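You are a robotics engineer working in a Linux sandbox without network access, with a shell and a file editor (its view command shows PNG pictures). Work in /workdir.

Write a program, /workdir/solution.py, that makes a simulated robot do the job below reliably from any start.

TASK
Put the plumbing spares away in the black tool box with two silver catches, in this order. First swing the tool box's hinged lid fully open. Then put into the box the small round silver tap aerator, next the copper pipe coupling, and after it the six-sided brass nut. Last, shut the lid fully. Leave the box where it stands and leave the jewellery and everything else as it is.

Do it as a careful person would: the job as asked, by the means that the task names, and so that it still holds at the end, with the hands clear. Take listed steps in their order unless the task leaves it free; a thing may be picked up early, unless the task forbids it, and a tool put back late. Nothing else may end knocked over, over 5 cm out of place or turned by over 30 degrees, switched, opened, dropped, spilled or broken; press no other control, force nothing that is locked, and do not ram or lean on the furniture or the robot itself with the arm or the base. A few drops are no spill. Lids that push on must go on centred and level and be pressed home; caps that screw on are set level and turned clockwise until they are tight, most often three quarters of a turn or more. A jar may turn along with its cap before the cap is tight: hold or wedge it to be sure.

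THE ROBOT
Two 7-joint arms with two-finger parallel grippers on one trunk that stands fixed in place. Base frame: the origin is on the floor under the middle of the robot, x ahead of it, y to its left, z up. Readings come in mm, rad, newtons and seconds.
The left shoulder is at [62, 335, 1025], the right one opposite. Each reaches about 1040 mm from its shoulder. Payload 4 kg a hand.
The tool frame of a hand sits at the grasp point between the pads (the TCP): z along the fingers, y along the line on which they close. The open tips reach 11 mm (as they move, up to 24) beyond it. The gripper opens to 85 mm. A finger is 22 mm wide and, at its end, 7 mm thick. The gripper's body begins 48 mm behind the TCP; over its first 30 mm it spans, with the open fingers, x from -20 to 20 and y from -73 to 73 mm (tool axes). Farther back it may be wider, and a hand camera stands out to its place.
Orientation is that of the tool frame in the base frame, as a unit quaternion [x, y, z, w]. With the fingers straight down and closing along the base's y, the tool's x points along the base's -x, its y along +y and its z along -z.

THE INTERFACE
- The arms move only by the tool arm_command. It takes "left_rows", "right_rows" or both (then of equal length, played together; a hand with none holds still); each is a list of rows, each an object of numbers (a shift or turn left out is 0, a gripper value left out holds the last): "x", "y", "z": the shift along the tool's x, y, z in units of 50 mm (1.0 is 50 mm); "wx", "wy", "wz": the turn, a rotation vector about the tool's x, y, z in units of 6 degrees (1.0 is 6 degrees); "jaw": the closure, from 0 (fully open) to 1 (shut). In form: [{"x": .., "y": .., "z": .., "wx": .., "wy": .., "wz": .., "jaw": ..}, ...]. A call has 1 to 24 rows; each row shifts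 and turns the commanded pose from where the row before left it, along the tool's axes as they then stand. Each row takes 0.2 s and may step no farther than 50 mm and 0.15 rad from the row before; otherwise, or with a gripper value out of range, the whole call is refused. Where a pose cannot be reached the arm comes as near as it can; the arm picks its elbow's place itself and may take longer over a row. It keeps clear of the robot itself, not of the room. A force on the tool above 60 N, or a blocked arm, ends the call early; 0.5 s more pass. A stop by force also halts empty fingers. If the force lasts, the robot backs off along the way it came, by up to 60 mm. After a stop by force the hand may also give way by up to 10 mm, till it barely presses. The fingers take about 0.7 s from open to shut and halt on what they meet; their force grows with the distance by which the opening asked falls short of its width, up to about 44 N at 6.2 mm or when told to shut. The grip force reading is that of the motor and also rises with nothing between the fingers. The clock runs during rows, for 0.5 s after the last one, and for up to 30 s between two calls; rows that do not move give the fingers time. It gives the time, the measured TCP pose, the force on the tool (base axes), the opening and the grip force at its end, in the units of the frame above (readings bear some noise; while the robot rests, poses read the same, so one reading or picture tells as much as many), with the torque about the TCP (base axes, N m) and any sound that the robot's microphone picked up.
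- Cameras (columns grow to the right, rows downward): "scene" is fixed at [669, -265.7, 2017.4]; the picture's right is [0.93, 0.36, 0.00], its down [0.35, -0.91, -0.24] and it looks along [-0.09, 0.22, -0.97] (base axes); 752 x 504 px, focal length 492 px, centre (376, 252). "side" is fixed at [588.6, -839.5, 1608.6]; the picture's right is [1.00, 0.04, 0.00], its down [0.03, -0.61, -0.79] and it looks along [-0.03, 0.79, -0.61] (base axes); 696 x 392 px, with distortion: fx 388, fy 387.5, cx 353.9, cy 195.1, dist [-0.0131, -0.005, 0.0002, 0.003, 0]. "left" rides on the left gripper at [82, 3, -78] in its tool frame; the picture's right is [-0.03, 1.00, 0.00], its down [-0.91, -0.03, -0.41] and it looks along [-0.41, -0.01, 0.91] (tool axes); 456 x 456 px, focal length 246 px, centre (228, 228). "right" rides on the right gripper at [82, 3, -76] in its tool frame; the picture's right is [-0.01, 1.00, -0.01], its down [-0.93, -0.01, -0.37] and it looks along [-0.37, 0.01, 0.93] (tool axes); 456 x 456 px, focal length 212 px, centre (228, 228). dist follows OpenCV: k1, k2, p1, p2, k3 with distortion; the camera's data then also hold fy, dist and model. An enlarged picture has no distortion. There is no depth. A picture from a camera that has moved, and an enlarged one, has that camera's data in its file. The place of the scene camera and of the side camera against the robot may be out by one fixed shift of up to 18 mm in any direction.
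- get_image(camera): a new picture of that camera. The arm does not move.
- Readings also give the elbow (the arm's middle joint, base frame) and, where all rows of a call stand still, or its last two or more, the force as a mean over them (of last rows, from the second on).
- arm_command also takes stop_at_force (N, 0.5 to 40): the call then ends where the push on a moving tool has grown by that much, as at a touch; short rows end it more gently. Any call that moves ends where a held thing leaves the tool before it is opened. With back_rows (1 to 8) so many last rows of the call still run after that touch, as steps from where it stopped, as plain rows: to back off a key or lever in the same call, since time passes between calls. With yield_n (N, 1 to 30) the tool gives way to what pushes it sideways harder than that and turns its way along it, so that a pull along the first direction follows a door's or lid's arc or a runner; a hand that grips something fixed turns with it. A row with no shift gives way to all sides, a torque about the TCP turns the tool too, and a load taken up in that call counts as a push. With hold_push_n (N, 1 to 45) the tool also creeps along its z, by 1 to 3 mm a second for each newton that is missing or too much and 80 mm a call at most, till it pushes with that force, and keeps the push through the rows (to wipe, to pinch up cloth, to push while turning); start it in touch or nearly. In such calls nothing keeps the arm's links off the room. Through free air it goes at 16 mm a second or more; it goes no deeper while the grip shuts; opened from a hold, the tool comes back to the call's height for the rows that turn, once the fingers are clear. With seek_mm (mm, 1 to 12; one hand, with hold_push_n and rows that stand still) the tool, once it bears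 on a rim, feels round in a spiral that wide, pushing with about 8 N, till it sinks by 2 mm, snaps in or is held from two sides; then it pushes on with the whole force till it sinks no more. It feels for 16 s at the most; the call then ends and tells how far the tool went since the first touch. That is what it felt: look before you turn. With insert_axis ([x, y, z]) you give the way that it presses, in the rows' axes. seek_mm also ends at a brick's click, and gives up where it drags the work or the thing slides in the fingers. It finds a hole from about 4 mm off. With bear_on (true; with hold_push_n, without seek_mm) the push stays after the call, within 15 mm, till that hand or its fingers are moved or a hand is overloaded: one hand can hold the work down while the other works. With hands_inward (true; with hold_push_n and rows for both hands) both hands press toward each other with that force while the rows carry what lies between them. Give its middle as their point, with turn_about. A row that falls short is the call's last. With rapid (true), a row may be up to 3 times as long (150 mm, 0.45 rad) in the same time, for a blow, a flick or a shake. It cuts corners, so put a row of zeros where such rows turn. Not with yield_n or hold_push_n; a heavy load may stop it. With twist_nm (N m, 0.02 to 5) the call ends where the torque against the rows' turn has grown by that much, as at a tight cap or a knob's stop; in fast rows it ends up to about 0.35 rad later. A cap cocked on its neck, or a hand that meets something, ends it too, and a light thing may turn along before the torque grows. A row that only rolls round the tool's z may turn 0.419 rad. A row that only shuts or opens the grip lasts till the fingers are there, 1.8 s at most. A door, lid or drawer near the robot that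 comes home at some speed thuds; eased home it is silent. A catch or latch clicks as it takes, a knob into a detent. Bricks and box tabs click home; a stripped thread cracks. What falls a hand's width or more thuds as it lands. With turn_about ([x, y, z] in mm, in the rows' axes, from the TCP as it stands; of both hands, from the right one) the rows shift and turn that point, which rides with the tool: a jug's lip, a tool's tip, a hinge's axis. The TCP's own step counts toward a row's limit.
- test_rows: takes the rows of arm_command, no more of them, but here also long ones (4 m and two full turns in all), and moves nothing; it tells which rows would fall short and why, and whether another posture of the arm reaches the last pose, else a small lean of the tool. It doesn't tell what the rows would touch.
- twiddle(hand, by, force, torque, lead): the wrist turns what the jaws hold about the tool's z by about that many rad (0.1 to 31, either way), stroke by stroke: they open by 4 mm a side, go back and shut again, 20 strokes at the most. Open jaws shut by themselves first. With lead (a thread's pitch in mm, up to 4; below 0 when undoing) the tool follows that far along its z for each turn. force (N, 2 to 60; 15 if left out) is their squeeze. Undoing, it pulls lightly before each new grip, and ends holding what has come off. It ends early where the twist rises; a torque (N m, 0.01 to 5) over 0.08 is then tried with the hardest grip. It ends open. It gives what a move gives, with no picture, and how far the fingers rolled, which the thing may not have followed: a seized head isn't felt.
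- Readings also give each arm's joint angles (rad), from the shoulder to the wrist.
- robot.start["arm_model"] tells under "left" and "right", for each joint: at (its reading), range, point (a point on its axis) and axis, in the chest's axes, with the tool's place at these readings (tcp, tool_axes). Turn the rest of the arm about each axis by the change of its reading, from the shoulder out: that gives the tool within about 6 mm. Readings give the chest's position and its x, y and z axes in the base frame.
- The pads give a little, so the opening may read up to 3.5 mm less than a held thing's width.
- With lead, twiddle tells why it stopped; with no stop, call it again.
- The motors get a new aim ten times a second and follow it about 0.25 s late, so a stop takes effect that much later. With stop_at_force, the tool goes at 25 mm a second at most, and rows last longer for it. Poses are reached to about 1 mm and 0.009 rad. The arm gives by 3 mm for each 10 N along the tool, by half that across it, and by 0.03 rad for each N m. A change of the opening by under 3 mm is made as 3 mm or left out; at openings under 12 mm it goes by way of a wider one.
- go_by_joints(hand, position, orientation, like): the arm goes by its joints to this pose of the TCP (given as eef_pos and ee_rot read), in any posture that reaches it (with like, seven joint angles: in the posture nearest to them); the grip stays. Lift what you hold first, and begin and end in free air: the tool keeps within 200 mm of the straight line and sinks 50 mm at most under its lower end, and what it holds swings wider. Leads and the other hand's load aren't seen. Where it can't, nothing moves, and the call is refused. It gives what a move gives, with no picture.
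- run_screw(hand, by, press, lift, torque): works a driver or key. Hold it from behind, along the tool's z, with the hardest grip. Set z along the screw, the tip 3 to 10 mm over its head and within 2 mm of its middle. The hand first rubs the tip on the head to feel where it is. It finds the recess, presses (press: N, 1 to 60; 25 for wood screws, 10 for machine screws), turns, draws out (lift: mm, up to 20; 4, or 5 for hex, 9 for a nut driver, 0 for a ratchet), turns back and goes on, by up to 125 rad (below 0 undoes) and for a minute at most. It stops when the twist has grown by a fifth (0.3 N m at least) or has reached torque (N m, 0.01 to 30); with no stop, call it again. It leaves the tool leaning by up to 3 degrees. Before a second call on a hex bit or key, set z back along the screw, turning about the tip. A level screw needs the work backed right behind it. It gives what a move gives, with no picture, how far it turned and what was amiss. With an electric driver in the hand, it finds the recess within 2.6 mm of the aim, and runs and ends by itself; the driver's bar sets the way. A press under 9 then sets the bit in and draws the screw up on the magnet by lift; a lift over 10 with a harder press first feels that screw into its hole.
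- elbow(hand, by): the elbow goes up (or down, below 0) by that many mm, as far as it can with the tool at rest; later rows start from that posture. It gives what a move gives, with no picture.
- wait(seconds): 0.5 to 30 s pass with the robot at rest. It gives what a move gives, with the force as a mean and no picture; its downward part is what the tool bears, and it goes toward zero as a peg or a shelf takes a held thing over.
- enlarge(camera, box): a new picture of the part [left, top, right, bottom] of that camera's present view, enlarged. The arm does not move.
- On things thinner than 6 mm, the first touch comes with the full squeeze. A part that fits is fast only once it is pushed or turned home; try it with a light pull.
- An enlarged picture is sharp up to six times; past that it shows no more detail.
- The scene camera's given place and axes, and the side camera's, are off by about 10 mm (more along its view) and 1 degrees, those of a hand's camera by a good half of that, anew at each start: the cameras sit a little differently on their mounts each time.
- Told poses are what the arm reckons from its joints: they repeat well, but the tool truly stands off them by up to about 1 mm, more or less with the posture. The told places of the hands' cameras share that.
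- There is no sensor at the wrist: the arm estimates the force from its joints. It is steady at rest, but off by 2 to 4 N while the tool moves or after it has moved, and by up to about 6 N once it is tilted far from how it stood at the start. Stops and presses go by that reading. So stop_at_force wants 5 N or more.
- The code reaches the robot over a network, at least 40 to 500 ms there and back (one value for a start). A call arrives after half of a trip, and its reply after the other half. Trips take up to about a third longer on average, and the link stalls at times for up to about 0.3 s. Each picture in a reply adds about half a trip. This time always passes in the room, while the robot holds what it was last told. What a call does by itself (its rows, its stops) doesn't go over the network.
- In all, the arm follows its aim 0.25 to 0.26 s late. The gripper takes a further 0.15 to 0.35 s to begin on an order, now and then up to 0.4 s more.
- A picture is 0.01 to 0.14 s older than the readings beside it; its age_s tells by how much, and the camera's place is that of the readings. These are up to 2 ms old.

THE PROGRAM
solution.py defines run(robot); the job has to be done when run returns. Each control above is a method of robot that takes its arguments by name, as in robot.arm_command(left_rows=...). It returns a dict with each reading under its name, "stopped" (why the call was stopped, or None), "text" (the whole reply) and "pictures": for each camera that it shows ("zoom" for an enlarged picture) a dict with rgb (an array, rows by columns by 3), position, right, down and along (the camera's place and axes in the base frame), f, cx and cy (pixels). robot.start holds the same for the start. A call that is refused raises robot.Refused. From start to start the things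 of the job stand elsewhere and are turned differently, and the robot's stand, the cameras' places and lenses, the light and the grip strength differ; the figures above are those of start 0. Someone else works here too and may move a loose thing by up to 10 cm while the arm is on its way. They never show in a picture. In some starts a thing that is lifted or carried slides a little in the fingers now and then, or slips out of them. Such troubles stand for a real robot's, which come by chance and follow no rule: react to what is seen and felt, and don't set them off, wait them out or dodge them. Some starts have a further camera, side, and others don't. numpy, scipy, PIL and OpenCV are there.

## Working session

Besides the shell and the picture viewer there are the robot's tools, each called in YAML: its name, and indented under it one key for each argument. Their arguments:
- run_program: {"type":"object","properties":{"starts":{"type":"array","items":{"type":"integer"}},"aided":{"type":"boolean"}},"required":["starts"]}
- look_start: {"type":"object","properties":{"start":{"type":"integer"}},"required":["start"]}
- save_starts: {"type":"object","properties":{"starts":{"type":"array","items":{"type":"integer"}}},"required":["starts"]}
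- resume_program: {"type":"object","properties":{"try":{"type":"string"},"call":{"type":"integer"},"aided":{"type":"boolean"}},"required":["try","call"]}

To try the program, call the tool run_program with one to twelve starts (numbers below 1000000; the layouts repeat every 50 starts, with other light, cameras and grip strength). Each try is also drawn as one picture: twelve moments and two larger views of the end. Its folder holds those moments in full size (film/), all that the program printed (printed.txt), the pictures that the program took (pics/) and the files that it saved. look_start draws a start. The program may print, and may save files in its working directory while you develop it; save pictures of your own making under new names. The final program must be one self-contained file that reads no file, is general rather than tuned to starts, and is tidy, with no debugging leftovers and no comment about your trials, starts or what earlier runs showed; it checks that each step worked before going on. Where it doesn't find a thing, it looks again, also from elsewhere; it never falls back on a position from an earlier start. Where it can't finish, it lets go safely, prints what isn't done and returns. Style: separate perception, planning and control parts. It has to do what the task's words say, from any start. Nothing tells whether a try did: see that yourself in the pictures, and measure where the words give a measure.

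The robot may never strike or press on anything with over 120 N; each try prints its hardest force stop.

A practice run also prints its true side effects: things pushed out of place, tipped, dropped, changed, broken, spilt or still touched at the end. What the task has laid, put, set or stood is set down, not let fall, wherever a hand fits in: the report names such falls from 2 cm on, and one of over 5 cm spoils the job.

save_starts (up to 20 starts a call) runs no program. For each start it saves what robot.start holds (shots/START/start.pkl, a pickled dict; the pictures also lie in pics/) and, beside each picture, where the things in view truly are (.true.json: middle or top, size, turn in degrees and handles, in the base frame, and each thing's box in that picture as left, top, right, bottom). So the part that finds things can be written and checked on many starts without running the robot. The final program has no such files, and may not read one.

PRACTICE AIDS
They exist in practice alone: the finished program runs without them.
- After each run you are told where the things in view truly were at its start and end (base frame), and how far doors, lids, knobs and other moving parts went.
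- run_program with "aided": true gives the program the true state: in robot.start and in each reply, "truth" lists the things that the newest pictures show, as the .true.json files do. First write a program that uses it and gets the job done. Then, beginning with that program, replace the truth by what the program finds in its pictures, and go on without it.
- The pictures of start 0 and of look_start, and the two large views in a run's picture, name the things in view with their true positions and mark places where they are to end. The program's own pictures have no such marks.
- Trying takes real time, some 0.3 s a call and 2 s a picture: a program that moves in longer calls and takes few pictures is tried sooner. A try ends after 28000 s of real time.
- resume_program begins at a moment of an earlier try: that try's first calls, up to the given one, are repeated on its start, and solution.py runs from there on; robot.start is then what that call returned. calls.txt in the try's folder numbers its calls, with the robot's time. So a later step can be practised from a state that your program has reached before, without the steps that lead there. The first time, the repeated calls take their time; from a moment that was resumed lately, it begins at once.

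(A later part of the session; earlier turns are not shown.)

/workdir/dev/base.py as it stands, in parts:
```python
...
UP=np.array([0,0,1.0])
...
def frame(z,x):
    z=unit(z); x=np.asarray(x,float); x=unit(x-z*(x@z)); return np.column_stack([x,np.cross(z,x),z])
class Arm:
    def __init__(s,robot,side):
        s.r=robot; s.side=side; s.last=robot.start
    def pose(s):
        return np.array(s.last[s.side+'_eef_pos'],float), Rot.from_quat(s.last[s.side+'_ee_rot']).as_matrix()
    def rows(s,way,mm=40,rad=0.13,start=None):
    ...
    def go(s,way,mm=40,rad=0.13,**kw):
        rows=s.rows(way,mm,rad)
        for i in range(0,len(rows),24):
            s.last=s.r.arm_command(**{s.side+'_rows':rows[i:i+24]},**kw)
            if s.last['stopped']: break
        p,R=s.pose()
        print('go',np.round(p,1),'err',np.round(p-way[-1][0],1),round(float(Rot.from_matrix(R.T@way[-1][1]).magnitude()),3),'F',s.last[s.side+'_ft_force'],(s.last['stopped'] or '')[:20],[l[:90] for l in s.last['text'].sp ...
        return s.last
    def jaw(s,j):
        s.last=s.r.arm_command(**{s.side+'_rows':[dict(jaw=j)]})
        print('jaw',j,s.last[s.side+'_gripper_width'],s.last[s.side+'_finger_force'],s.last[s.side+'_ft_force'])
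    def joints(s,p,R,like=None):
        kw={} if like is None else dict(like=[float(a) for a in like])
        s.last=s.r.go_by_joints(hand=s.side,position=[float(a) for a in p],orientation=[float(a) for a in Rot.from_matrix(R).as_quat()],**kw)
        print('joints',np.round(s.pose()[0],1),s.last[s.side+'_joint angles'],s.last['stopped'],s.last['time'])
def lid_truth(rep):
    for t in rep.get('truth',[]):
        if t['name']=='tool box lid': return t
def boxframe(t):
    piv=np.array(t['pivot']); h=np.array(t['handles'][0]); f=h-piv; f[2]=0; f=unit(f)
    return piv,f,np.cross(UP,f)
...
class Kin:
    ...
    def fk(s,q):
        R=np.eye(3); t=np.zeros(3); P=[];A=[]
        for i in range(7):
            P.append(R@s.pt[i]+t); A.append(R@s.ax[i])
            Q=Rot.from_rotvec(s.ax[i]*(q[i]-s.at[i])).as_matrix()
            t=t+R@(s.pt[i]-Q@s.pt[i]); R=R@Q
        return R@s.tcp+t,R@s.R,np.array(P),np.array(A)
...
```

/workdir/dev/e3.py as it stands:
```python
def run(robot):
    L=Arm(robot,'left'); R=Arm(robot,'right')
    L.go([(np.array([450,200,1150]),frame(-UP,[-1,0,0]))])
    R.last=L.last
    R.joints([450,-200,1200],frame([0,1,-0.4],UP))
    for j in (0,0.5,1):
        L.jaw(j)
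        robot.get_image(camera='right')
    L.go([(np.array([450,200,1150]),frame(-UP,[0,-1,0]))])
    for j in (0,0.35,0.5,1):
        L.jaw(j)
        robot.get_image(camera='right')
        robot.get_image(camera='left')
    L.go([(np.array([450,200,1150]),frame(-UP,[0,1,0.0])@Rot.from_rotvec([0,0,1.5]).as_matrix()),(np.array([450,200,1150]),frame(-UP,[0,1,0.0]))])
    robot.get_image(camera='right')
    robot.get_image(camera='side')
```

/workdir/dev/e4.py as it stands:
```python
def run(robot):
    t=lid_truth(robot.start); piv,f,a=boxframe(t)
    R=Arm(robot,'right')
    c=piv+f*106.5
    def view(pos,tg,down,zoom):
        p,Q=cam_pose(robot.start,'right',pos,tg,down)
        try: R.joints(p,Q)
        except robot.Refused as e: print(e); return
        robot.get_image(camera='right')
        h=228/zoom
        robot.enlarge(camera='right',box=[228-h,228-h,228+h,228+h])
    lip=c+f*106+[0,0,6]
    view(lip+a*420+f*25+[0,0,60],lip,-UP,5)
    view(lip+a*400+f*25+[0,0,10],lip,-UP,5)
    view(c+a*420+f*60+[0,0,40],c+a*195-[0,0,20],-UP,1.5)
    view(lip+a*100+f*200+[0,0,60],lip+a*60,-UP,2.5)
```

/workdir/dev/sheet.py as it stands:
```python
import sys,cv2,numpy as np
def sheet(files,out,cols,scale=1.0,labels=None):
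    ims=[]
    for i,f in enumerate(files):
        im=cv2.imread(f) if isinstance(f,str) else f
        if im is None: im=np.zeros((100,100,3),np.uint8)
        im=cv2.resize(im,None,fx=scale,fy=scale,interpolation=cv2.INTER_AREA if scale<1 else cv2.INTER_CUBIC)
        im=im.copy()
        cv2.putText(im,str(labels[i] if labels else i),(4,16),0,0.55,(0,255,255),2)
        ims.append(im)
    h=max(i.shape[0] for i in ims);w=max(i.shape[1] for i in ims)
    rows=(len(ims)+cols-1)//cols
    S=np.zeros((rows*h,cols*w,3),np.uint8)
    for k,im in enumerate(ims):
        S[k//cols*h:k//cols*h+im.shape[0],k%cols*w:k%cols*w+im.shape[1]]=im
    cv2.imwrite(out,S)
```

run_program:
  starts: [2]
  aided: true

```text
start 2: the program ran to its end; ended at 1 s after 4 calls; force stops 0; side effects: none; picture: runs/008_start2/film.png
truly, at the start (base frame, mm): tool box lid middle [727.0, 195.0, 982.0], turned to -0.0 degrees (shut 0.0, open 105.0); scaled tap aerator middle [794.0, -103.0, 825.0], turned 79.0 degrees; copper coupling middle [589.0, -37.0, 824.0], turned 178.0 degrees; brass union nut middle [860.0, -190.0, 821.0], turned -49.0 degrees
truly, at the end (base frame, mm): tool box lid middle [727.0, 195.0, 982.0], turned to -0.0 degrees (shut 0.0, open 105.0); scaled tap aerator middle [794.0, -103.0, 825.0], turned 79.0 degrees; copper coupling middle [589.0, -37.0, 824.0], turned 178.0 degrees; brass union nut middle [860.0, -190.0, 821.0], turned -49.0 degrees
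truly, parts that move: tool box lid turns from 0 (shut) to 105 (open) degrees: -0 at the start, -0 to -0 on the way, -0 at the end
it found no way there; nothing moved
it found no way there; nothing moved
it found no way there; nothing moved
it found no way there; nothing moved
```

```bash
cd /workdir && python3 - <<'E'
import sys; sys.path.insert(0,'dev')
from tools import *
d=sorted(glob.glob('runs/*'))[-1]
fs=sorted(glob.glob(d+'/pics/*_zoom.png'))
sheet([np.clip(cv2.imread(f)*1.8,0,255).astype(np.uint8) for f in fs],'view/a.png',2,1.4)
E
```

```text
Traceback (most recent call last):
  File "<stdin>", line 5, in <module>
  File "/workdir/dev/sheet.py", line 11, in sheet
    h=max(i.shape[0] for i in ims);w=max(i.shape[1] for i in ims)
ValueError: max() iterable argument is empty
```

View /workdir/view/a.png

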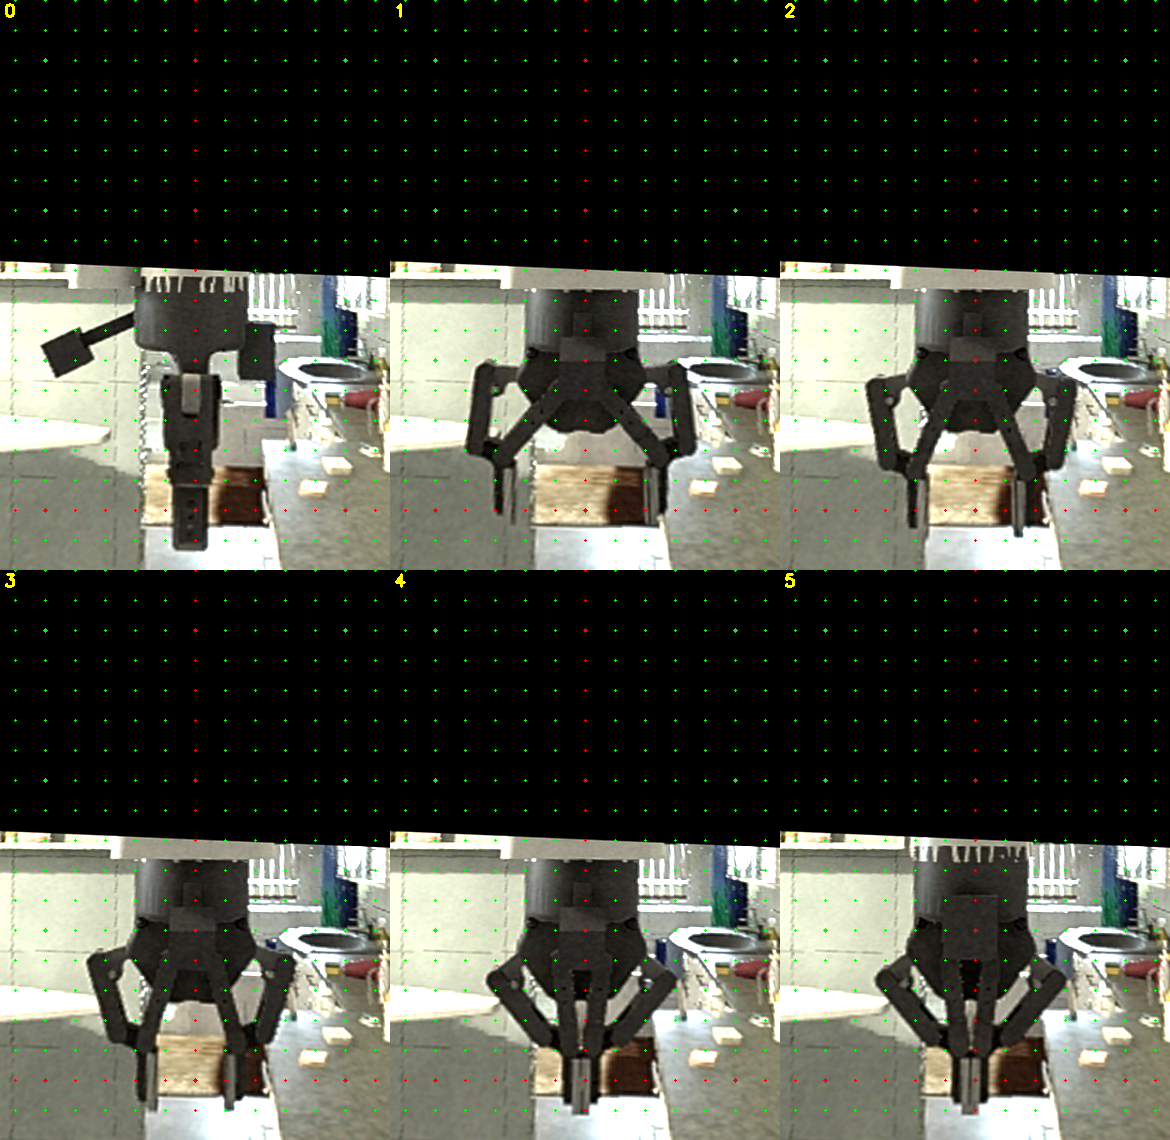

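```bash
cd /workdir && python3 - <<'E'
s=open('dev/base.py').read()
s=s.replace("s.r=robot; s.side=side; s.last=robot.start","s.r=robot; s.side=side; s.last=robot.start; s.cmd=None")
s=s.replace("rows=s.rows(way,mm,rad)\n","rows=s.rows(way,mm,rad,s.cmd); s.cmd=(np.array(way[-1][0],float),way[-1][1])\n")
s=s.replace("if s.last['stopped']: break","if s.last['stopped'] or 'out of reach' in s.last['text']: s.cmd=None; break")
s=s.replace("        print('joints'","        s.cmd=None\n        print('joints'")
open('dev/base.py','w').write(s)
s=open('dev/e4.py').read()
s=s.replace("""        try: R.joints(p,Q)
        except robot.Refused as e: print(e); return
""","        R.go([(p,Q)]); print(R.last['right_joint angles'])\n")
s=s.replace("    lip=c","    R.go([(np.array([450,-250,1100.]),frame(-UP,[0,-1,0]))])\n    lip=c")
s=s.replace("    view(lip+a*100+f*200+[0,0,60],lip+a*60,-UP,2.5)\n","    view(lip+a*280+f*140+[0,0,60],lip+a*90,-UP,3)\n")
s=s.replace(",-UP,5)",",-UP-f*0.7,5)").replace(",-UP,1.5)",",-UP-f*0.7,1.5)")
s=s.replace("frame(-UP,[0,-1,0]))])","frame(-UP,[0,-1,0])),(np.array([500,-200,1100.]),frame([0.2,1,-1],[1,0,0]))])")
open('dev/e4.py','w').write(s)
E
cat dev/base.py dev/e4.py > solution.py
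```

```text
(no output)
```

run_program:
  starts: [2]
  aided: true

```text
start 2: the program ran to its end; ended at 17 s after 13 calls; force stops 0; side effects: none; picture: runs/009_start2/film.png
truly, at the start (base frame, mm): tool box lid middle [727.0, 195.0, 982.0], turned to -0.0 degrees (shut 0.0, open 105.0); scaled tap aerator middle [794.0, -103.0, 825.0], turned 79.0 degrees; copper coupling middle [589.0, -37.0, 824.0], turned 178.0 degrees; brass union nut middle [860.0, -190.0, 821.0], turned -49.0 degrees
truly, at the end (base frame, mm): tool box lid middle [727.0, 195.0, 982.0], turned to -0.0 degrees (shut 0.0, open 105.0); scaled tap aerator middle [794.0, -103.0, 825.0], turned 79.0 degrees; copper coupling middle [589.0, -37.0, 824.0], turned 178.0 degrees; brass union nut middle [860.0, -190.0, 821.0], turned -49.0 degrees; tool box middle [728.0, 195.0, 876.0], turned -94.0 degrees; weekly pill box Monday lid middle [683.0, -264.0, 837.0], turned to -0.0 degrees (shut 0.0, open 110.0); weekly pill box Tuesday lid middle [687.0, -289.0, 842.0], turned to 15.6 degrees (shut 0.0, open 110.0); weekly pill box Wednesday lid middle [689.0, -315.0, 837.0], turned to -0.0 degrees (shut 0.0, open 110.0); night cream jar cap middle [628.0, 242.0, 686.0], turned -17.0 degrees; night cream jar middle [628.0, 242.0, 661.0], turned -17.0 degrees; weekly pill box Thursday lid middle [693.0, -341.0, 844.0], turned to 21.1 degrees (shut 0.0, open 110.0); weekly pill box middle [694.0, -341.0, 825.0], turned -84.0 degrees; weekly pill box Friday lid middle [695.0, -367.0, 841.0], turned to 13.3 degrees (shut 0.0, open 110.0); UV steriliser door middle [929.0, -142.0, 901.0], turned to 0.0 degrees (shut 0.0, open 105.0); weekly pill box Saturday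 lid middle [698.0, -393.0, 842.0], turned to 15.0 degrees (shut 0.0, open 110.0)
truly, parts that move: tool box lid turns from 0 (shut) to 105 (open) degrees: -0 at the start, -0 to -0 on the way, -0 at the end; weekly pill box Monday lid turns from 0 (shut) to 110 (open) degrees: -0 at the start, -0 to -0 on the way, -0 at the end; weekly pill box Tuesday lid turns from 0 (shut) to 110 (open) degrees: 15.6 at the start, 15.6 to 15.6 on the way, 15.6 at the end; weekly pill box Wednesday lid turns from 0 (shut) to 110 (open) degrees: -0 at the start, -0 to -0 on the way, -0 at the end; weekly pill box Thursday lid turns from 0 (shut) to 110 (open) degrees: 21.1 at the start, 21.1 to 21.1 on the way, 21.1 at the end; weekly pill box Friday lid turns from 0 (shut) to 110 (open) degrees: 13.3 at the start, 13.3 to 13.3 on the way, 13.3 at the end; weekly pill box Saturday lid turns from 0 (shut) to 110 (open) degrees: 15 at the start, 15 to 15 on the way, 15 at the end; weekly pill box Monday lid turns from 0 (shut) to 110 (open) degrees: -0 at the start, -0 to -0 on the way, -0 at the end
go [ 422.8 -222.8 1140.6] err [-77.2 -22.8  40.6] 2.029 F [3.2, 0.3, 1.8]  ['right hand out of reach, approached as far as the arm can: row 10 (row 10: joint 6, 7 at i']
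go [ 608.9 -124.6  958.4] err [-0.5 -0.3  0.5] 0.006 F [1.5, -1.3, 0.9]  []
[-0.658, 1.943, -1.747, 1.225, 0.19, 1.138, 2.286]
go [ 608.6 -114.3  942.2] err [ -2.6 -14.6  23.1] 0.075 F [1.7, -0.4, 1.6] stopped in row 2 (ri ['the right forearm leant on something, up to 53 N', 'stops so far: 1', 'stopped in row 2 (right hand): the arm was blocked (forearm on something outside); the com']
[-0.635, 1.998, -1.758, 1.208, 0.192, 1.141, 2.347]
go [ 696.6 -142.4  921.7] err [ 0.2  1.3 -0.3] 0.007 F [1.1, 2.3, 3.8]  ['the right forearm leant on something, up to 6 N', 'stops so far: 1']
[-0.63, 1.899, -1.719, 1.073, 0.227, 1.045, 2.306]
go [522.8  -3.  938.5] err [-0.3  0.6 -0.3] 0.004 F [1.8, 0.1, 1.4]  ['stops so far: 1']
[-0.557, 2.079, -1.367, 2.299, 0.555, -0.887, 1.726]
```

```bash
cd /workdir && rm view/a.png; python3 - <<'E'
import sys; sys.path.insert(0,'dev')
from tools import *
d=sorted(glob.glob('runs/*'))[-1]
fs=sorted(glob.glob(d+'/pics/*_zoom.png'))
sheet([np.clip(cv2.imread(f)*1.8,0,255).astype(np.uint8) for f in fs],'view/a.png',2,1.3)
E
```

```text
(no output)
```

View /workdir/view/a.png

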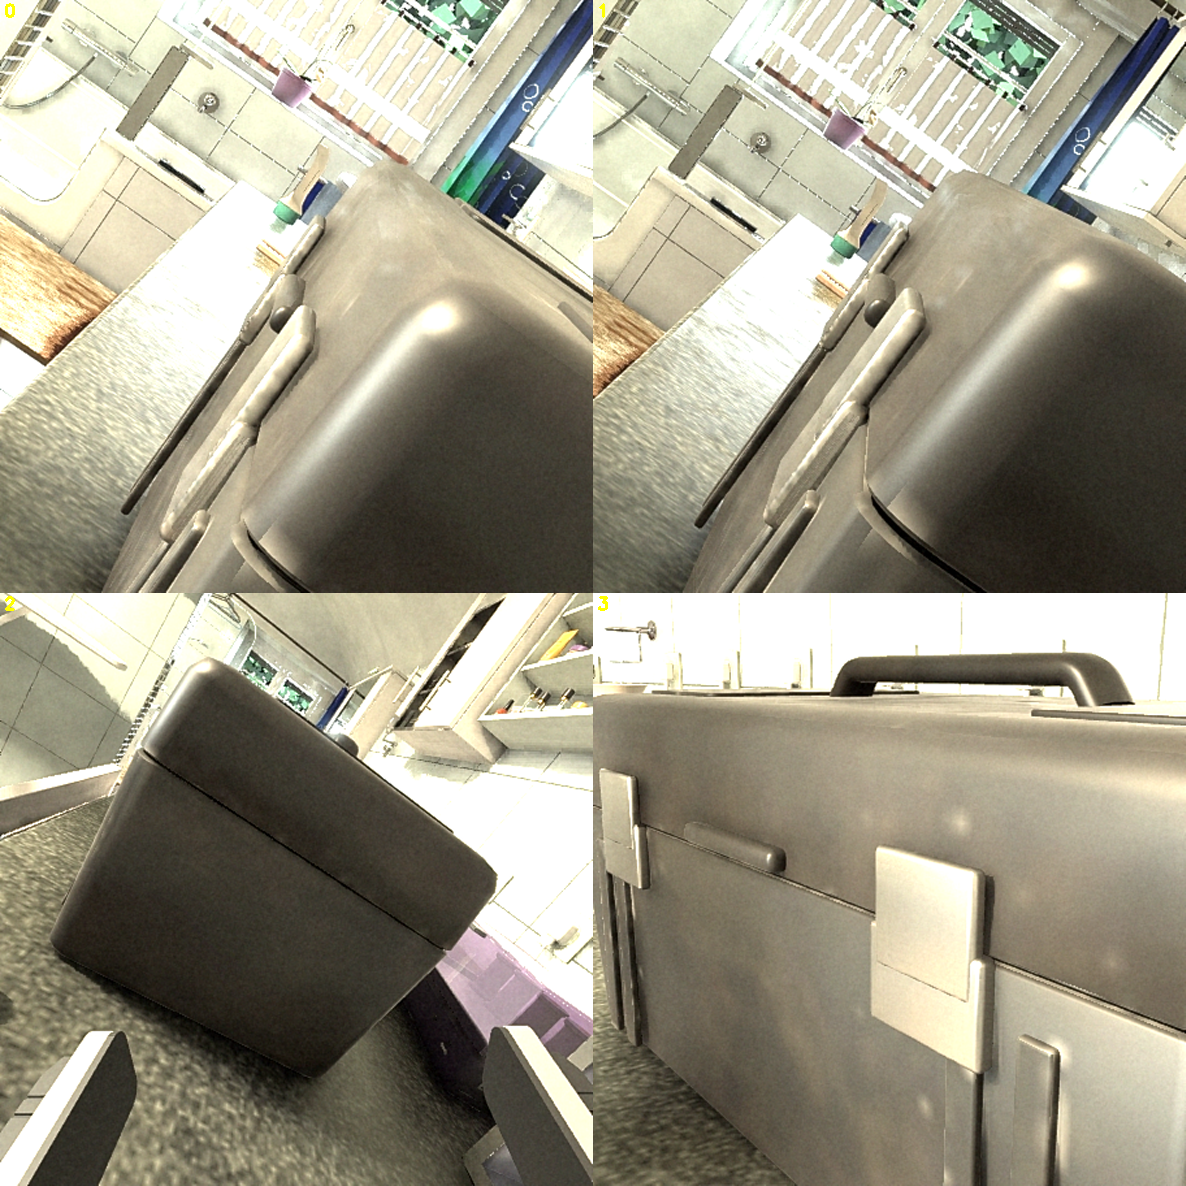

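```bash
cd /workdir && cat >> dev/base.py <<'E'
def ik(k,p,R,q,n=60):
    q=np.array(q,float)
    for _ in range(n):
        t,Q,P,A=k.fk(q)
        e=np.r_[(p-t)/300,Rot.from_matrix(R@Q.T).as_rotvec()]
        if np.abs(e).max()<1e-4: return q
        J=np.vstack([np.cross(A,t-P).T/300,A.T])
        d=J.T@np.linalg.solve(J@J.T+1e-3*np.eye(6),e)
        q=np.clip(q+d/max(1,np.abs(d).max()/0.4),k.lim[:,0]+.05,k.lim[:,1]-.05)
    return None
def best_ik(k,p,R,near,n=40):
    rng=np.random.default_rng(0); out=[]
    for i in range(n):
        q=ik(k,np.asarray(p,float),R,near if i==0 else np.r_[rng.uniform(-1,1),rng.uniform(0,1),rng.uniform(-1,1),1.2,rng.uniform(-2,2),rng.uniform(-1.5,1.5),rng.uniform(-2.5,2.5)])
        if q is not None:
            m=np.minimum(q-k.lim[:,0],k.lim[:,1]-q).min()
            out.append((-k.fk(q)[2][3][2]/100-5*min(m,0.4)+0.1*np.abs(q-near).sum(),q))
    return min(out,key=lambda o:o[0])[1] if out else None
E
cat > dev/e5.py <<'E'
def run(robot):
    t=lid_truth(robot.start); piv,f,a=boxframe(t)
    L=Arm(robot,'left'); k=Kin(robot.start,'left')
    def ang():
        r=robot.get_image(camera='side'); t=lid_truth(r); print('   lid',t and (t['now'],t['pivot'],t['handles']),L.last['left_moment'])
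    b=np.radians(20)
    z=-f*np.cos(b)-UP*np.sin(b)
    D=frame(z,UP)
    corner=np.array([11,0,24.])
    def at(r,h): return piv+f*r+UP*h-D@corner,D
    L.jaw(1)
    p,_=at(260,100)
    q=best_ik(k,p,D,np.array(robot.start['left_joint angles'])); print(q)
    L.joints(p,D,q)
    L.go([at(230,-6)]); print(L.last['left_joint angles'])
    L.go([at(200,-6)],stop_at_force=5); 
    r=(L.pose()[0]+D@corner-piv)@f; print('wall at',r)
    robot.get_image(camera='left')
    ang()
    for h in (-3,0,3,6,9,12,16,20,26,32):
        L.go([at(r,h)]); ang()
    robot.get_image(camera='left')
E
cat dev/base.py dev/e5.py > solution.py
```

```text
(no output)
```

run_program:
  starts: [2]
  aided: true

```text
start 2: the program ran to its end; ended at 33 s after 27 calls; force stops 0; side effects: none; picture: runs/010_start2/film.png
truly, at the start (base frame, mm): tool box lid middle [727.0, 195.0, 982.0], turned to -0.0 degrees (shut 0.0, open 105.0); scaled tap aerator middle [794.0, -103.0, 825.0], turned 79.0 degrees; copper coupling middle [589.0, -37.0, 824.0], turned 178.0 degrees; brass union nut middle [860.0, -190.0, 821.0], turned -49.0 degrees
truly, at the end (base frame, mm): tool box lid middle [735.0, 195.0, 982.0], turned to -0.0 degrees (shut 0.0, open 105.0); scaled tap aerator middle [794.0, -103.0, 825.0], turned 79.0 degrees; copper coupling middle [589.0, -37.0, 824.0], turned 178.0 degrees; brass union nut middle [860.0, -190.0, 821.0], turned -49.0 degrees; tool box middle [736.0, 195.0, 876.0], turned -94.0 degrees; night cream jar cap middle [628.0, 242.0, 686.0], turned -17.0 degrees; night cream jar middle [628.0, 242.0, 661.0], turned -17.0 degrees; baby things chest top drawer middle [747.0, 277.0, 666.0], slid to 105.3 (shut 0.0, open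 532.0); bandage roll middle [625.0, 384.0, 652.0], turned -106.0 degrees; tin of wax middle [883.0, 408.0, 852.0], turned -94.0 degrees; heated roller set switch middle [981.0, 248.0, 833.0], slid to -0.0 (shut 0.0, open 12.0); tin of wax middle [889.0, 508.0, 852.0], turned -94.0 degrees; bandage roll middle [663.0, 501.0, 652.0], turned -170.0 degrees
truly, parts that move: tool box lid turns from 0 (shut) to 105 (open) degrees: -0 at the start, -0 to 0.1 on the way, -0 at the end; baby things chest top drawer slides from 0 (shut) to 532 (open) mm: 105.3 at the start, 105.3 to 105.3 on the way, 105.3 at the end; heated roller set switch slides from 0 (shut) to 12 (open) mm: -0 at the start, -0 to -0 on the way, -0 at the end; wax warmer dial turns from 0 (shut) to 100 (open) degrees: 0 at the start, 0 to 0 on the way, 0 at the end
jaw 1 0.0 29.1 [0.1, -0.3, 0.1]
[-0.25232093  0.40617189 -0.93214426  2.47661243 -0.73711139 -1.08768395
  0.55014761]
joints [ 548.3  206.3 1036.6] [-0.257, 0.412, -0.939, 2.478, -0.733, -1.094, 0.552] None 12.0
go [577.9 203.5 930.7] err [-0.3 -1.1 -0.2] 0.002 F [2.2, 1.7, 0.6]  []
[-0.093, 0.862, -0.749, 2.484, -0.503, -1.506, 0.476]
go [599.3 203.6 930.7] err [-8.8  0.8 -0.2] 0.001 F [2.3, 0.7, 0.1] stopped in row 1 (le ['stopped in row 1 (left hand): the force on the tool changed by as much as was asked; the c']
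wall at 208.83866779631265
   lid (-0.0, [838.0, 188.0, 939.0], [[626.0, 202.0, 945.0]]) [0.24, 0.29, -0.09]
go [599.3 203.7 934.4] err [0.  0.4 0.5] 0.001 F [1.1, 1.1, 2.5]  []
   lid (-0.0, [838.0, 188.0, 939.0], [[626.0, 202.0, 945.0]]) [-0.05, 0.54, -0.33]
go [599.4 203.8 936.8] err [ 0.1  0.5 -0.1] 0.001 F [1.4, 0.2, 0.6]  []
   lid (-0.0, [838.0, 188.0, 939.0], [[626.0, 202.0, 945.0]]) [-0.03, 0.33, -0.18]
go [599.  203.5 939.1] err [-0.3  0.2 -0.8] 0.008 F [0.6, 1.1, -2.1]  []
   lid (0.1, [839.0, 188.0, 939.0], [[626.0, 202.0, 946.0]]) [0.05, 0.59, -0.3]
go [600.7 203.4 942.3] err [ 1.4  0.1 -0.6] 0.008 F [3.0, 0.8, -7.7]  []
   lid (0.1, [840.0, 188.0, 939.0], [[628.0, 202.0, 949.0]]) [-0.06, 0.63, -0.27]
go [600.1 203.1 951.6] err [ 0.8 -0.2  5.7] 0.011 F [1.9, 0.0, 2.1]  []
   lid (-0.0, [842.0, 188.0, 939.0], [[630.0, 202.0, 945.0]]) [0.03, 0.37, -0.13]
go [599.6 203.2 948.4] err [ 0.3 -0.1 -0.5] 0.003 F [3.3, -0.6, -0.5]  []
   lid (-0.0, [842.0, 188.0, 939.0], [[630.0, 202.0, 945.0]]) [0.28, 0.06, 0.4]
go [599.3 203.4 952.6] err [ 0.   0.1 -0.3] 0.001 F [3.9, -0.4, -0.9]  []
   lid (-0.0, [842.0, 188.0, 939.0], [[630.0, 202.0, 945.0]]) [0.14, 0.4, 0.17]
go [599.2 203.3 956.3] err [-0.1 -0.  -0.6] 0.003 F [1.7, 0.3, 0.6]  []
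   lid (-0.0, [842.0, 188.0, 939.0], [[630.0, 202.0, 945.0]]) [0.26, 0.31, -0.1]
go [599.2 203.1 962.9] err [-0.1 -0.2  0. ] 0.001 F [1.6, 1.0, -0.9]  []
   lid (-0.0, [842.0, 188.0, 939.0], [[630.0, 202.0, 945.0]]) [0.14, 0.1, -0.07]
go [599.  203.2 968.9] err [-0.3 -0.1  0. ] 0.002 F [1.0, 1.0, -0.7]  []
   lid (-0.0, [842.0, 188.0, 939.0], [[630.0, 202.0, 945.0]]) [0.24, 0.03, -0.17]
```

```bash
cd /workdir && cat > dev/e6.py <<'E'
import io,contextlib
def run(robot):
    t=lid_truth(robot.start); piv,f,a=boxframe(t)
    L=Arm(robot,'left')
    c=piv+f*106.5
    z=-UP*np.cos(0.25)-f*np.sin(0.25)
    D=frame(z,a if a[1]<0 else -a)
    def ang(tag):
        r=robot.get_image(camera='left'); t=lid_truth(r); print(tag,t and (t['now'],np.array(t['pivot'])-piv,t['handles'][0][2]-piv[2]),L.last['left_ft_force'],L.last['left_moment'],L.last['left_gripper_width'],(L.last['stopped'] or '')[:60],[l[:70] for l in L.last['text'].split('\n') if l.split(':')[0].replace(' ','_').split('_')[0] not in ('time','left','right','chest')])
        return t['now'] if t else 0
    Q=lambda: contextlib.redirect_stdout(io.StringIO())
    with Q():
        L.go([(np.array([450,190,1150]),frame(-UP,[-1,0,0])),(c+[0,0,125],D)])
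        L.jaw(0.55)
        g=c+[0,0,61]
        L.go([(g-z*50,D)])
        L.go([(g-z*23,D)],stop_at_force=8)
        L.jaw(1)
    p0,R0=L.pose()
    ax=np.cross(f,UP)
    def arc(th):
        Q=Rot.from_rotvec(ax*np.radians(th)).as_matrix(); return piv+Q@(p0-piv),Q@R0
    for th in (3,7):
        with Q(): L.go([arc(th)])
        n=ang(th)
    if n<1:
        for d in (0.5,1.0,1.6):
            l=L.pose()[1].T@UP*d
            L.last=robot.arm_command(left_rows=[dict(x=l[0],y=l[1],z=l[2]),dict(x=0)],rapid=True)
            n=ang(('jerk',d))
            l=-l/4
            L.last=robot.arm_command(left_rows=[dict(x=l[0],y=l[1],z=l[2])]*4)
            if n>1: break
        ang('after')
E
cat dev/base.py dev/e6.py > solution.py
```

```text
(no output)
```

run_program:
  starts: [5,12,18,21]
  aided: true

```text
start 5: the program ran to its end; ended at 23 s after 19 calls; force stops 0; side effects: tool box lid is still touched; picture: runs/011_start5/film.png
truly, at the start (base frame, mm): tool box lid middle [598.0, 212.0, 970.0], turned to -0.0 degrees (shut 0.0, open 105.0); scaled tap aerator middle [503.0, -192.0, 813.0], turned 40.0 degrees; copper coupling middle [677.0, -217.0, 812.0], turned 179.0 degrees; brass union nut middle [506.0, -35.0, 809.0], turned 101.0 degrees
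truly, at the end (base frame, mm): tool box lid middle [607.0, 212.0, 981.0], turned to 0.1 degrees (shut 0.0, open 105.0); scaled tap aerator middle [503.0, -192.0, 813.0], turned 40.0 degrees; copper coupling middle [677.0, -217.0, 812.0], turned 179.0 degrees; brass union nut middle [506.0, -35.0, 809.0], turned 101.0 degrees; tool box middle [606.0, 213.0, 876.0], turned -90.0 degrees; tin of wax middle [771.0, 407.0, 840.0], turned -90.0 degrees; heated roller set switch middle [879.0, 252.0, 821.0], slid to -0.0 (shut 0.0, open 12.0); heated roller set lid middle [959.0, 176.0, 914.0], turned to -0.0 degrees (shut 0.0, open 100.0); tin of wax middle [772.0, 507.0, 840.0], turned -90.0 degrees; wax warmer dial middle [856.0, 444.0, 843.0], turned to 0.0 degrees (shut 0.0, open 100.0); baby things chest top drawer middle [749.0, 267.0, 654.0], slid to 0.0 (shut 0.0, open 532.0); heated roller set middle [960.0, 176.0, 834.0], turned -94.0 degrees; heated roller middle [997.0, 198.0, 885.0], turned 0.0 degrees; heated roller middle [993.0, 148.0, 885.0], turned 0.0 degrees; heated roller middle [1001.0, 248.0, 885.0], turned 0.0 degrees; heated roller middle [990.0, 98.0, 885.0], turned 0.0 degrees
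truly, parts that move: tool box lid turns from 0 (shut) to 105 (open) degrees: -0 at the start, -0 to 0.1 on the way, 0.1 at the end; heated roller set switch slides from 0 (shut) to 12 (open) mm: -0 at the start, -0 to -0 on the way, -0 at the end; heated roller set lid turns from 0 (shut) to 100 (open) degrees: -0 at the start, -0 to -0 on the way, -0 at the end; wax warmer dial turns from 0 (shut) to 100 (open) degrees: 0 at the start, 0 to 0 on the way, 0 at the end; baby things chest top drawer slides from 0 (shut) to 532 (open) mm: 0 at the start, 0 to 0 on the way, 0 at the end
3 (0.0, array([2., 0., 0.]), np.float64(6.0)) [-2.3, -1.7, -4.9] [0.25, 0.0, -0.07] 22.4  []
7 (0.1, array([7., 1., 2.]), np.float64(14.0)) [1.3, -0.1, -14.7] [0.13, 0.15, -0.1] 22.4  []
('jerk', 0.5) (0.1, array([ 7.,  0., 32.]), np.float64(44.0)) [2.0, -0.1, -15.7] [-0.03, 0.13, -0.11] 22.4  []
('jerk', 1.0) (0.1, array([ 7.,  0., 61.]), np.float64(72.0)) [0.8, -1.1, -15.5] [0.07, 0.08, -0.23] 22.4  []
('jerk', 1.6) (0.1, array([ 8.,  1., 90.]), np.float64(101.0)) [0.4, -1.7, -14.8] [0.22, 0.07, -0.13] 22.4  []
after (0.1, array([ 8.,  0., 10.]), np.float64(20.0)) [2.0, -0.5, -14.4] [0.05, 0.34, -0.04] 22.4  []

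start 12: the program ran to its end; ended at 19 s after 19 calls; force stops 0; side effects: tool box lid is still touched; picture: runs/011_start12/film.png
truly, at the start (base frame, mm): tool box lid middle [655.0, 146.0, 970.0], turned to -0.0 degrees (shut 0.0, open 105.0); scaled tap aerator middle [502.0, -413.0, 813.0], turned 22.0 degrees; copper coupling middle [828.0, -72.0, 812.0], turned 152.0 degrees; brass union nut middle [547.0, -343.0, 809.0], turned -169.0 degrees
truly, at the end (base frame, mm): tool box lid middle [664.0, 144.0, 982.0], turned to 0.1 degrees (shut 0.0, open 105.0); scaled tap aerator middle [502.0, -413.0, 813.0], turned 22.0 degrees; copper coupling middle [828.0, -72.0, 812.0], turned 152.0 degrees; brass union nut middle [547.0, -343.0, 809.0], turned -169.0 degrees; tool box middle [662.0, 144.0, 877.0], turned -101.0 degrees; tin of wax middle [873.0, 387.0, 840.0], turned -96.0 degrees; heated roller set switch middle [963.0, 221.0, 821.0], slid to -0.0 (shut 0.0, open 12.0); heated roller set lid middle [1034.0, 137.0, 914.0], turned to -0.0 degrees (shut 0.0, open 100.0); UV steriliser door middle [893.0, -165.0, 890.0], turned to 0.0 degrees (shut 0.0, open 105.0); heated roller set middle [1036.0, 137.0, 834.0], turned -100.0 degrees; baby things chest top drawer middle [836.0, 250.0, 654.0], slid to 0.0 (shut 0.0, open 532.0); heated roller middle [1057.0, 56.0, 885.0], turned -6.0 degrees; heated roller middle [1066.0, 106.0, 885.0], turned -6.0 degrees; heated roller middle [1075.0, 155.0, 885.0], turned -6.0 degrees; wax warmer dial middle [962.0, 414.0, 843.0], turned to 0.0 degrees (shut 0.0, open 100.0); tin of wax middle [884.0, 486.0, 840.0], turned -96.0 degrees
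truly, parts that move: tool box lid turns from 0 (shut) to 105 (open) degrees: -0 at the start, -0 to 0.1 on the way, 0.1 at the end; heated roller set switch slides from 0 (shut) to 12 (open) mm: -0 at the start, -0 to -0 on the way, -0 at the end; heated roller set lid turns from 0 (shut) to 100 (open) degrees: -0 at the start, -0 to -0 on the way, -0 at the end; UV steriliser door turns from 0 (shut) to 105 (open) degrees: 0 at the start, 0 to 0 on the way, 0 at the end; baby things chest top drawer slides from 0 (shut) to 532 (open) mm: 0 at the start, 0 to 0 on the way, 0 at the end; wax warmer dial turns from 0 (shut) to 100 (open) degrees: 0 at the start, 0 to 0 on the way, 0 at the end
3 (0.0, array([2., 0., 0.]), np.float64(7.0)) [-3.2, -0.7, -6.9] [0.2, -0.12, 0.03] 22.4  []
7 (0.1, array([ 7., -1.,  0.]), np.float64(13.0)) [-0.6, -0.2, -17.3] [-0.03, -0.04, -0.08] 22.4  []
('jerk', 0.5) (0.1, array([ 7., -1., 31.]), np.float64(43.0)) [-0.2, -3.4, -18.0] [0.19, -0.17, 0.02] 22.4  []
('jerk', 1.0) (0.1, array([ 7., -1., 60.]), np.float64(72.0)) [-1.3, -1.0, -17.7] [-0.06, -0.06, 0.0] 22.4  []
('jerk', 1.6) (0.1, array([ 7., -1., 89.]), np.float64(101.0)) [0.2, -1.7, -17.8] [0.35, 0.25, -0.04] 22.4  []
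after (0.1, array([ 8., -2., 10.]), np.float64(22.0)) [-0.4, -1.3, -18.5] [0.03, -0.03, 0.1] 22.4  []

start 18: the program ran to its end; ended at 22 s after 19 calls; force stops 0; side effects: tool box lid is still touched; picture: runs/011_start18/film.png
truly, at the start (base frame, mm): tool box lid middle [636.0, 76.0, 968.0], turned to -0.0 degrees (shut 0.0, open 105.0); scaled tap aerator middle [603.0, -207.0, 811.0], turned -19.0 degrees; copper coupling middle [467.0, -285.0, 811.0], turned 15.0 degrees; brass union nut middle [756.0, -310.0, 808.0], turned -138.0 degrees
truly, at the end (base frame, mm): tool box lid middle [646.0, 74.0, 984.0], turned to 0.1 degrees (shut 0.0, open 105.0); scaled tap aerator middle [603.0, -207.0, 811.0], turned -19.0 degrees; copper coupling middle [467.0, -285.0, 811.0], turned 15.0 degrees; brass union nut middle [756.0, -310.0, 808.0], turned -138.0 degrees; tool box middle [646.0, 74.0, 879.0], turned -100.0 degrees; UV steriliser door middle [847.0, -145.0, 888.0], turned to 0.0 degrees (shut 0.0, open 105.0); heated roller set lid middle [985.0, 158.0, 912.0], turned to -0.0 degrees (shut 0.0, open 100.0); heated roller set switch middle [913.0, 242.0, 819.0], slid to -0.0 (shut 0.0, open 12.0); heated roller middle [1008.0, 78.0, 883.0], turned -6.0 degrees; weekly pill box Monday lid middle [597.0, -258.0, 823.0], turned to -0.0 degrees (shut 0.0, open 110.0); heated roller middle [1017.0, 128.0, 883.0], turned -6.0 degrees; heated roller set middle [987.0, 158.0, 832.0], turned -100.0 degrees; weekly pill box Tuesday lid middle [599.0, -284.0, 823.0], turned to -0.0 degrees (shut 0.0, open 110.0); heated roller middle [1025.0, 177.0, 883.0], turned -6.0 degrees; tin of wax middle [821.0, 406.0, 839.0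], turned -96.0 degrees; weekly pill box Wednesday lid middle [602.0, -310.0, 830.0], turned to 20.4 degrees (shut 0.0, open 110.0)
truly, parts that move: tool box lid turns from 0 (shut) to 105 (open) degrees: -0 at the start, -0 to 0.1 on the way, 0.1 at the end; UV steriliser door turns from 0 (shut) to 105 (open) degrees: 0 at the start, 0 to 0 on the way, 0 at the end; heated roller set lid turns from 0 (shut) to 100 (open) degrees: -0 at the start, -0 to -0 on the way, -0 at the end; heated roller set switch slides from 0 (shut) to 12 (open) mm: -0 at the start, -0 to -0 on the way, -0 at the end; weekly pill box Monday lid turns from 0 (shut) to 110 (open) degrees: -0 at the start, -0 to -0 on the way, -0 at the end; weekly pill box Tuesday lid turns from 0 (shut) to 110 (open) degrees: -0 at the start, -0 to -0 on the way, -0 at the end; weekly pill box Wednesday lid turns from 0 (shut) to 110 (open) degrees: 20.4 at the start, 20.4 to 20.4 on the way, 20.4 at the end
3 (0.0, array([1., 0., 0.]), np.float64(6.0)) [-2.9, 0.7, -5.3] [-0.08, -0.07, -0.21] 22.3  []
7 (0.1, array([ 7., -1.,  2.]), np.float64(11.0)) [0.6, -0.7, -15.6] [-0.09, -0.06, -0.06] 22.3  []
('jerk', 0.5) (0.1, array([ 7., -1., 35.]), np.float64(45.0)) [0.2, 0.4, -16.4] [-0.07, 0.06, -0.18] 22.3  []
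('jerk', 1.0) (0.1, array([ 8., -1., 65.]), np.float64(73.0)) [1.1, -0.2, -16.8] [0.07, 0.16, -0.17] 22.3  []
('jerk', 1.6) (0.1, array([ 8., -1., 88.]), np.float64(98.0)) [1.4, 0.0, -16.0] [-0.02, 0.33, -0.05] 22.3  []
after (0.1, array([ 9., -1., 15.]), np.float64(22.0)) [1.1, 0.1, -16.5] [0.09, 0.23, -0.17] 22.3  []

start 21: the program ran to its end; ended at 29 s after 19 calls; force stops 0; side effects: tool box lid is still touched; picture: runs/011_start21/film.png
truly, at the start (base frame, mm): tool box lid middle [675.0, 124.0, 970.0], turned to -0.0 degrees (shut 0.0, open 105.0); scaled tap aerator middle [573.0, -152.0, 813.0], turned -147.0 degrees; copper coupling middle [741.0, -253.0, 812.0], turned -62.0 degrees; brass union nut middle [554.0, -311.0, 809.0], turned -92.0 degrees
truly, at the end (base frame, mm): tool box lid middle [685.0, 124.0, 970.0], turned to 0.0 degrees (shut 0.0, open 105.0); scaled tap aerator middle [573.0, -152.0, 813.0], turned -147.0 degrees; copper coupling middle [741.0, -253.0, 812.0], turned -62.0 degrees; brass union nut middle [554.0, -311.0, 809.0], turned -92.0 degrees; tool box middle [686.0, 124.0, 864.0], turned -92.0 degrees; heated roller set switch middle [957.0, 236.0, 821.0], slid to -0.0 (shut 0.0, open 12.0); heated roller set lid middle [1031.0, 154.0, 914.0], turned to -0.0 degrees (shut 0.0, open 100.0); UV steriliser door middle [896.0, -152.0, 890.0], turned to 0.0 degrees (shut 0.0, open 105.0); tin of wax middle [863.0, 400.0, 840.0], turned -95.0 degrees; heated roller set middle [1032.0, 153.0, 834.0], turned -99.0 degrees; heated roller middle [1055.0, 74.0, 885.0], turned -5.0 degrees; heated roller middle [1063.0, 123.0, 885.0], turned -5.0 degrees; baby things chest top drawer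 middle [829.0, 262.0, 654.0], slid to 0.0 (shut 0.0, open 532.0); heated roller middle [1070.0, 173.0, 885.0], turned -5.0 degrees; heated roller middle [1078.0, 222.0, 885.0], turned -5.0 degrees; weekly pill box Monday lid middle [647.0, -267.0, 825.0], turned to -0.0 degrees (shut 0.0, open 110.0)
truly, parts that move: tool box lid turns from 0 (shut) to 105 (open) degrees: -0 at the start, -0 to 0.1 on the way, 0 at the end; heated roller set switch slides from 0 (shut) to 12 (open) mm: -0 at the start, -0 to -0 on the way, -0 at the end; heated roller set lid turns from 0 (shut) to 100 (open) degrees: -0 at the start, -0 to -0 on the way, -0 at the end; UV steriliser door turns from 0 (shut) to 105 (open) degrees: 0 at the start, 0 to 0 on the way, 0 at the end; baby things chest top drawer slides from 0 (shut) to 532 (open) mm: 0 at the start, 0 to 0 on the way, 0 at the end; weekly pill box Monday lid turns from 0 (shut) to 110 (open) degrees: -0 at the start, -0 to -0 on the way, -0 at the end
3 (0.1, array([1., 0., 0.]), np.float64(7.0)) [-4.0, -1.4, -3.2] [0.29, -0.08, 0.02] 22.4  []
7 (0.1, array([6., 1., 0.]), np.float64(15.0)) [1.2, -1.7, -15.3] [0.15, 0.32, 0.02] 22.4  []
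('jerk', 0.5) (0.1, array([ 6.,  0., 29.]), np.float64(44.0)) [0.7, -1.3, -14.5] [0.16, 0.21, -0.19] 22.4  []
('jerk', 1.0) (0.1, array([ 5.,  0., 43.]), np.float64(61.0)) [0.2, -0.9, -14.8] [0.03, 0.08, -0.08] 22.4  []
('jerk', 1.6) (0.1, array([12., -3.,  0.]), np.float64(7.0)) [-0.2, -0.8, -14.2] [0.05, -0.14, -0.11] 22.1 stopped in row 2 (left hand): the arm was blocked; the comma ['stops so far: 1', 'stopped in row 2 (left hand): the arm was blocked; the commanded pose ']
after (0.1, array([10., -1.,  0.]), np.float64(7.0)) [-0.4, -0.9, -10.4] [0.09, 0.14, -0.08] 22.1 stopped in row 4 (left hand): the arm was blocked; the comma ['stops so far: 2', 'stopped in row 4 (left hand): the arm was blocked; the commanded pose ']
```

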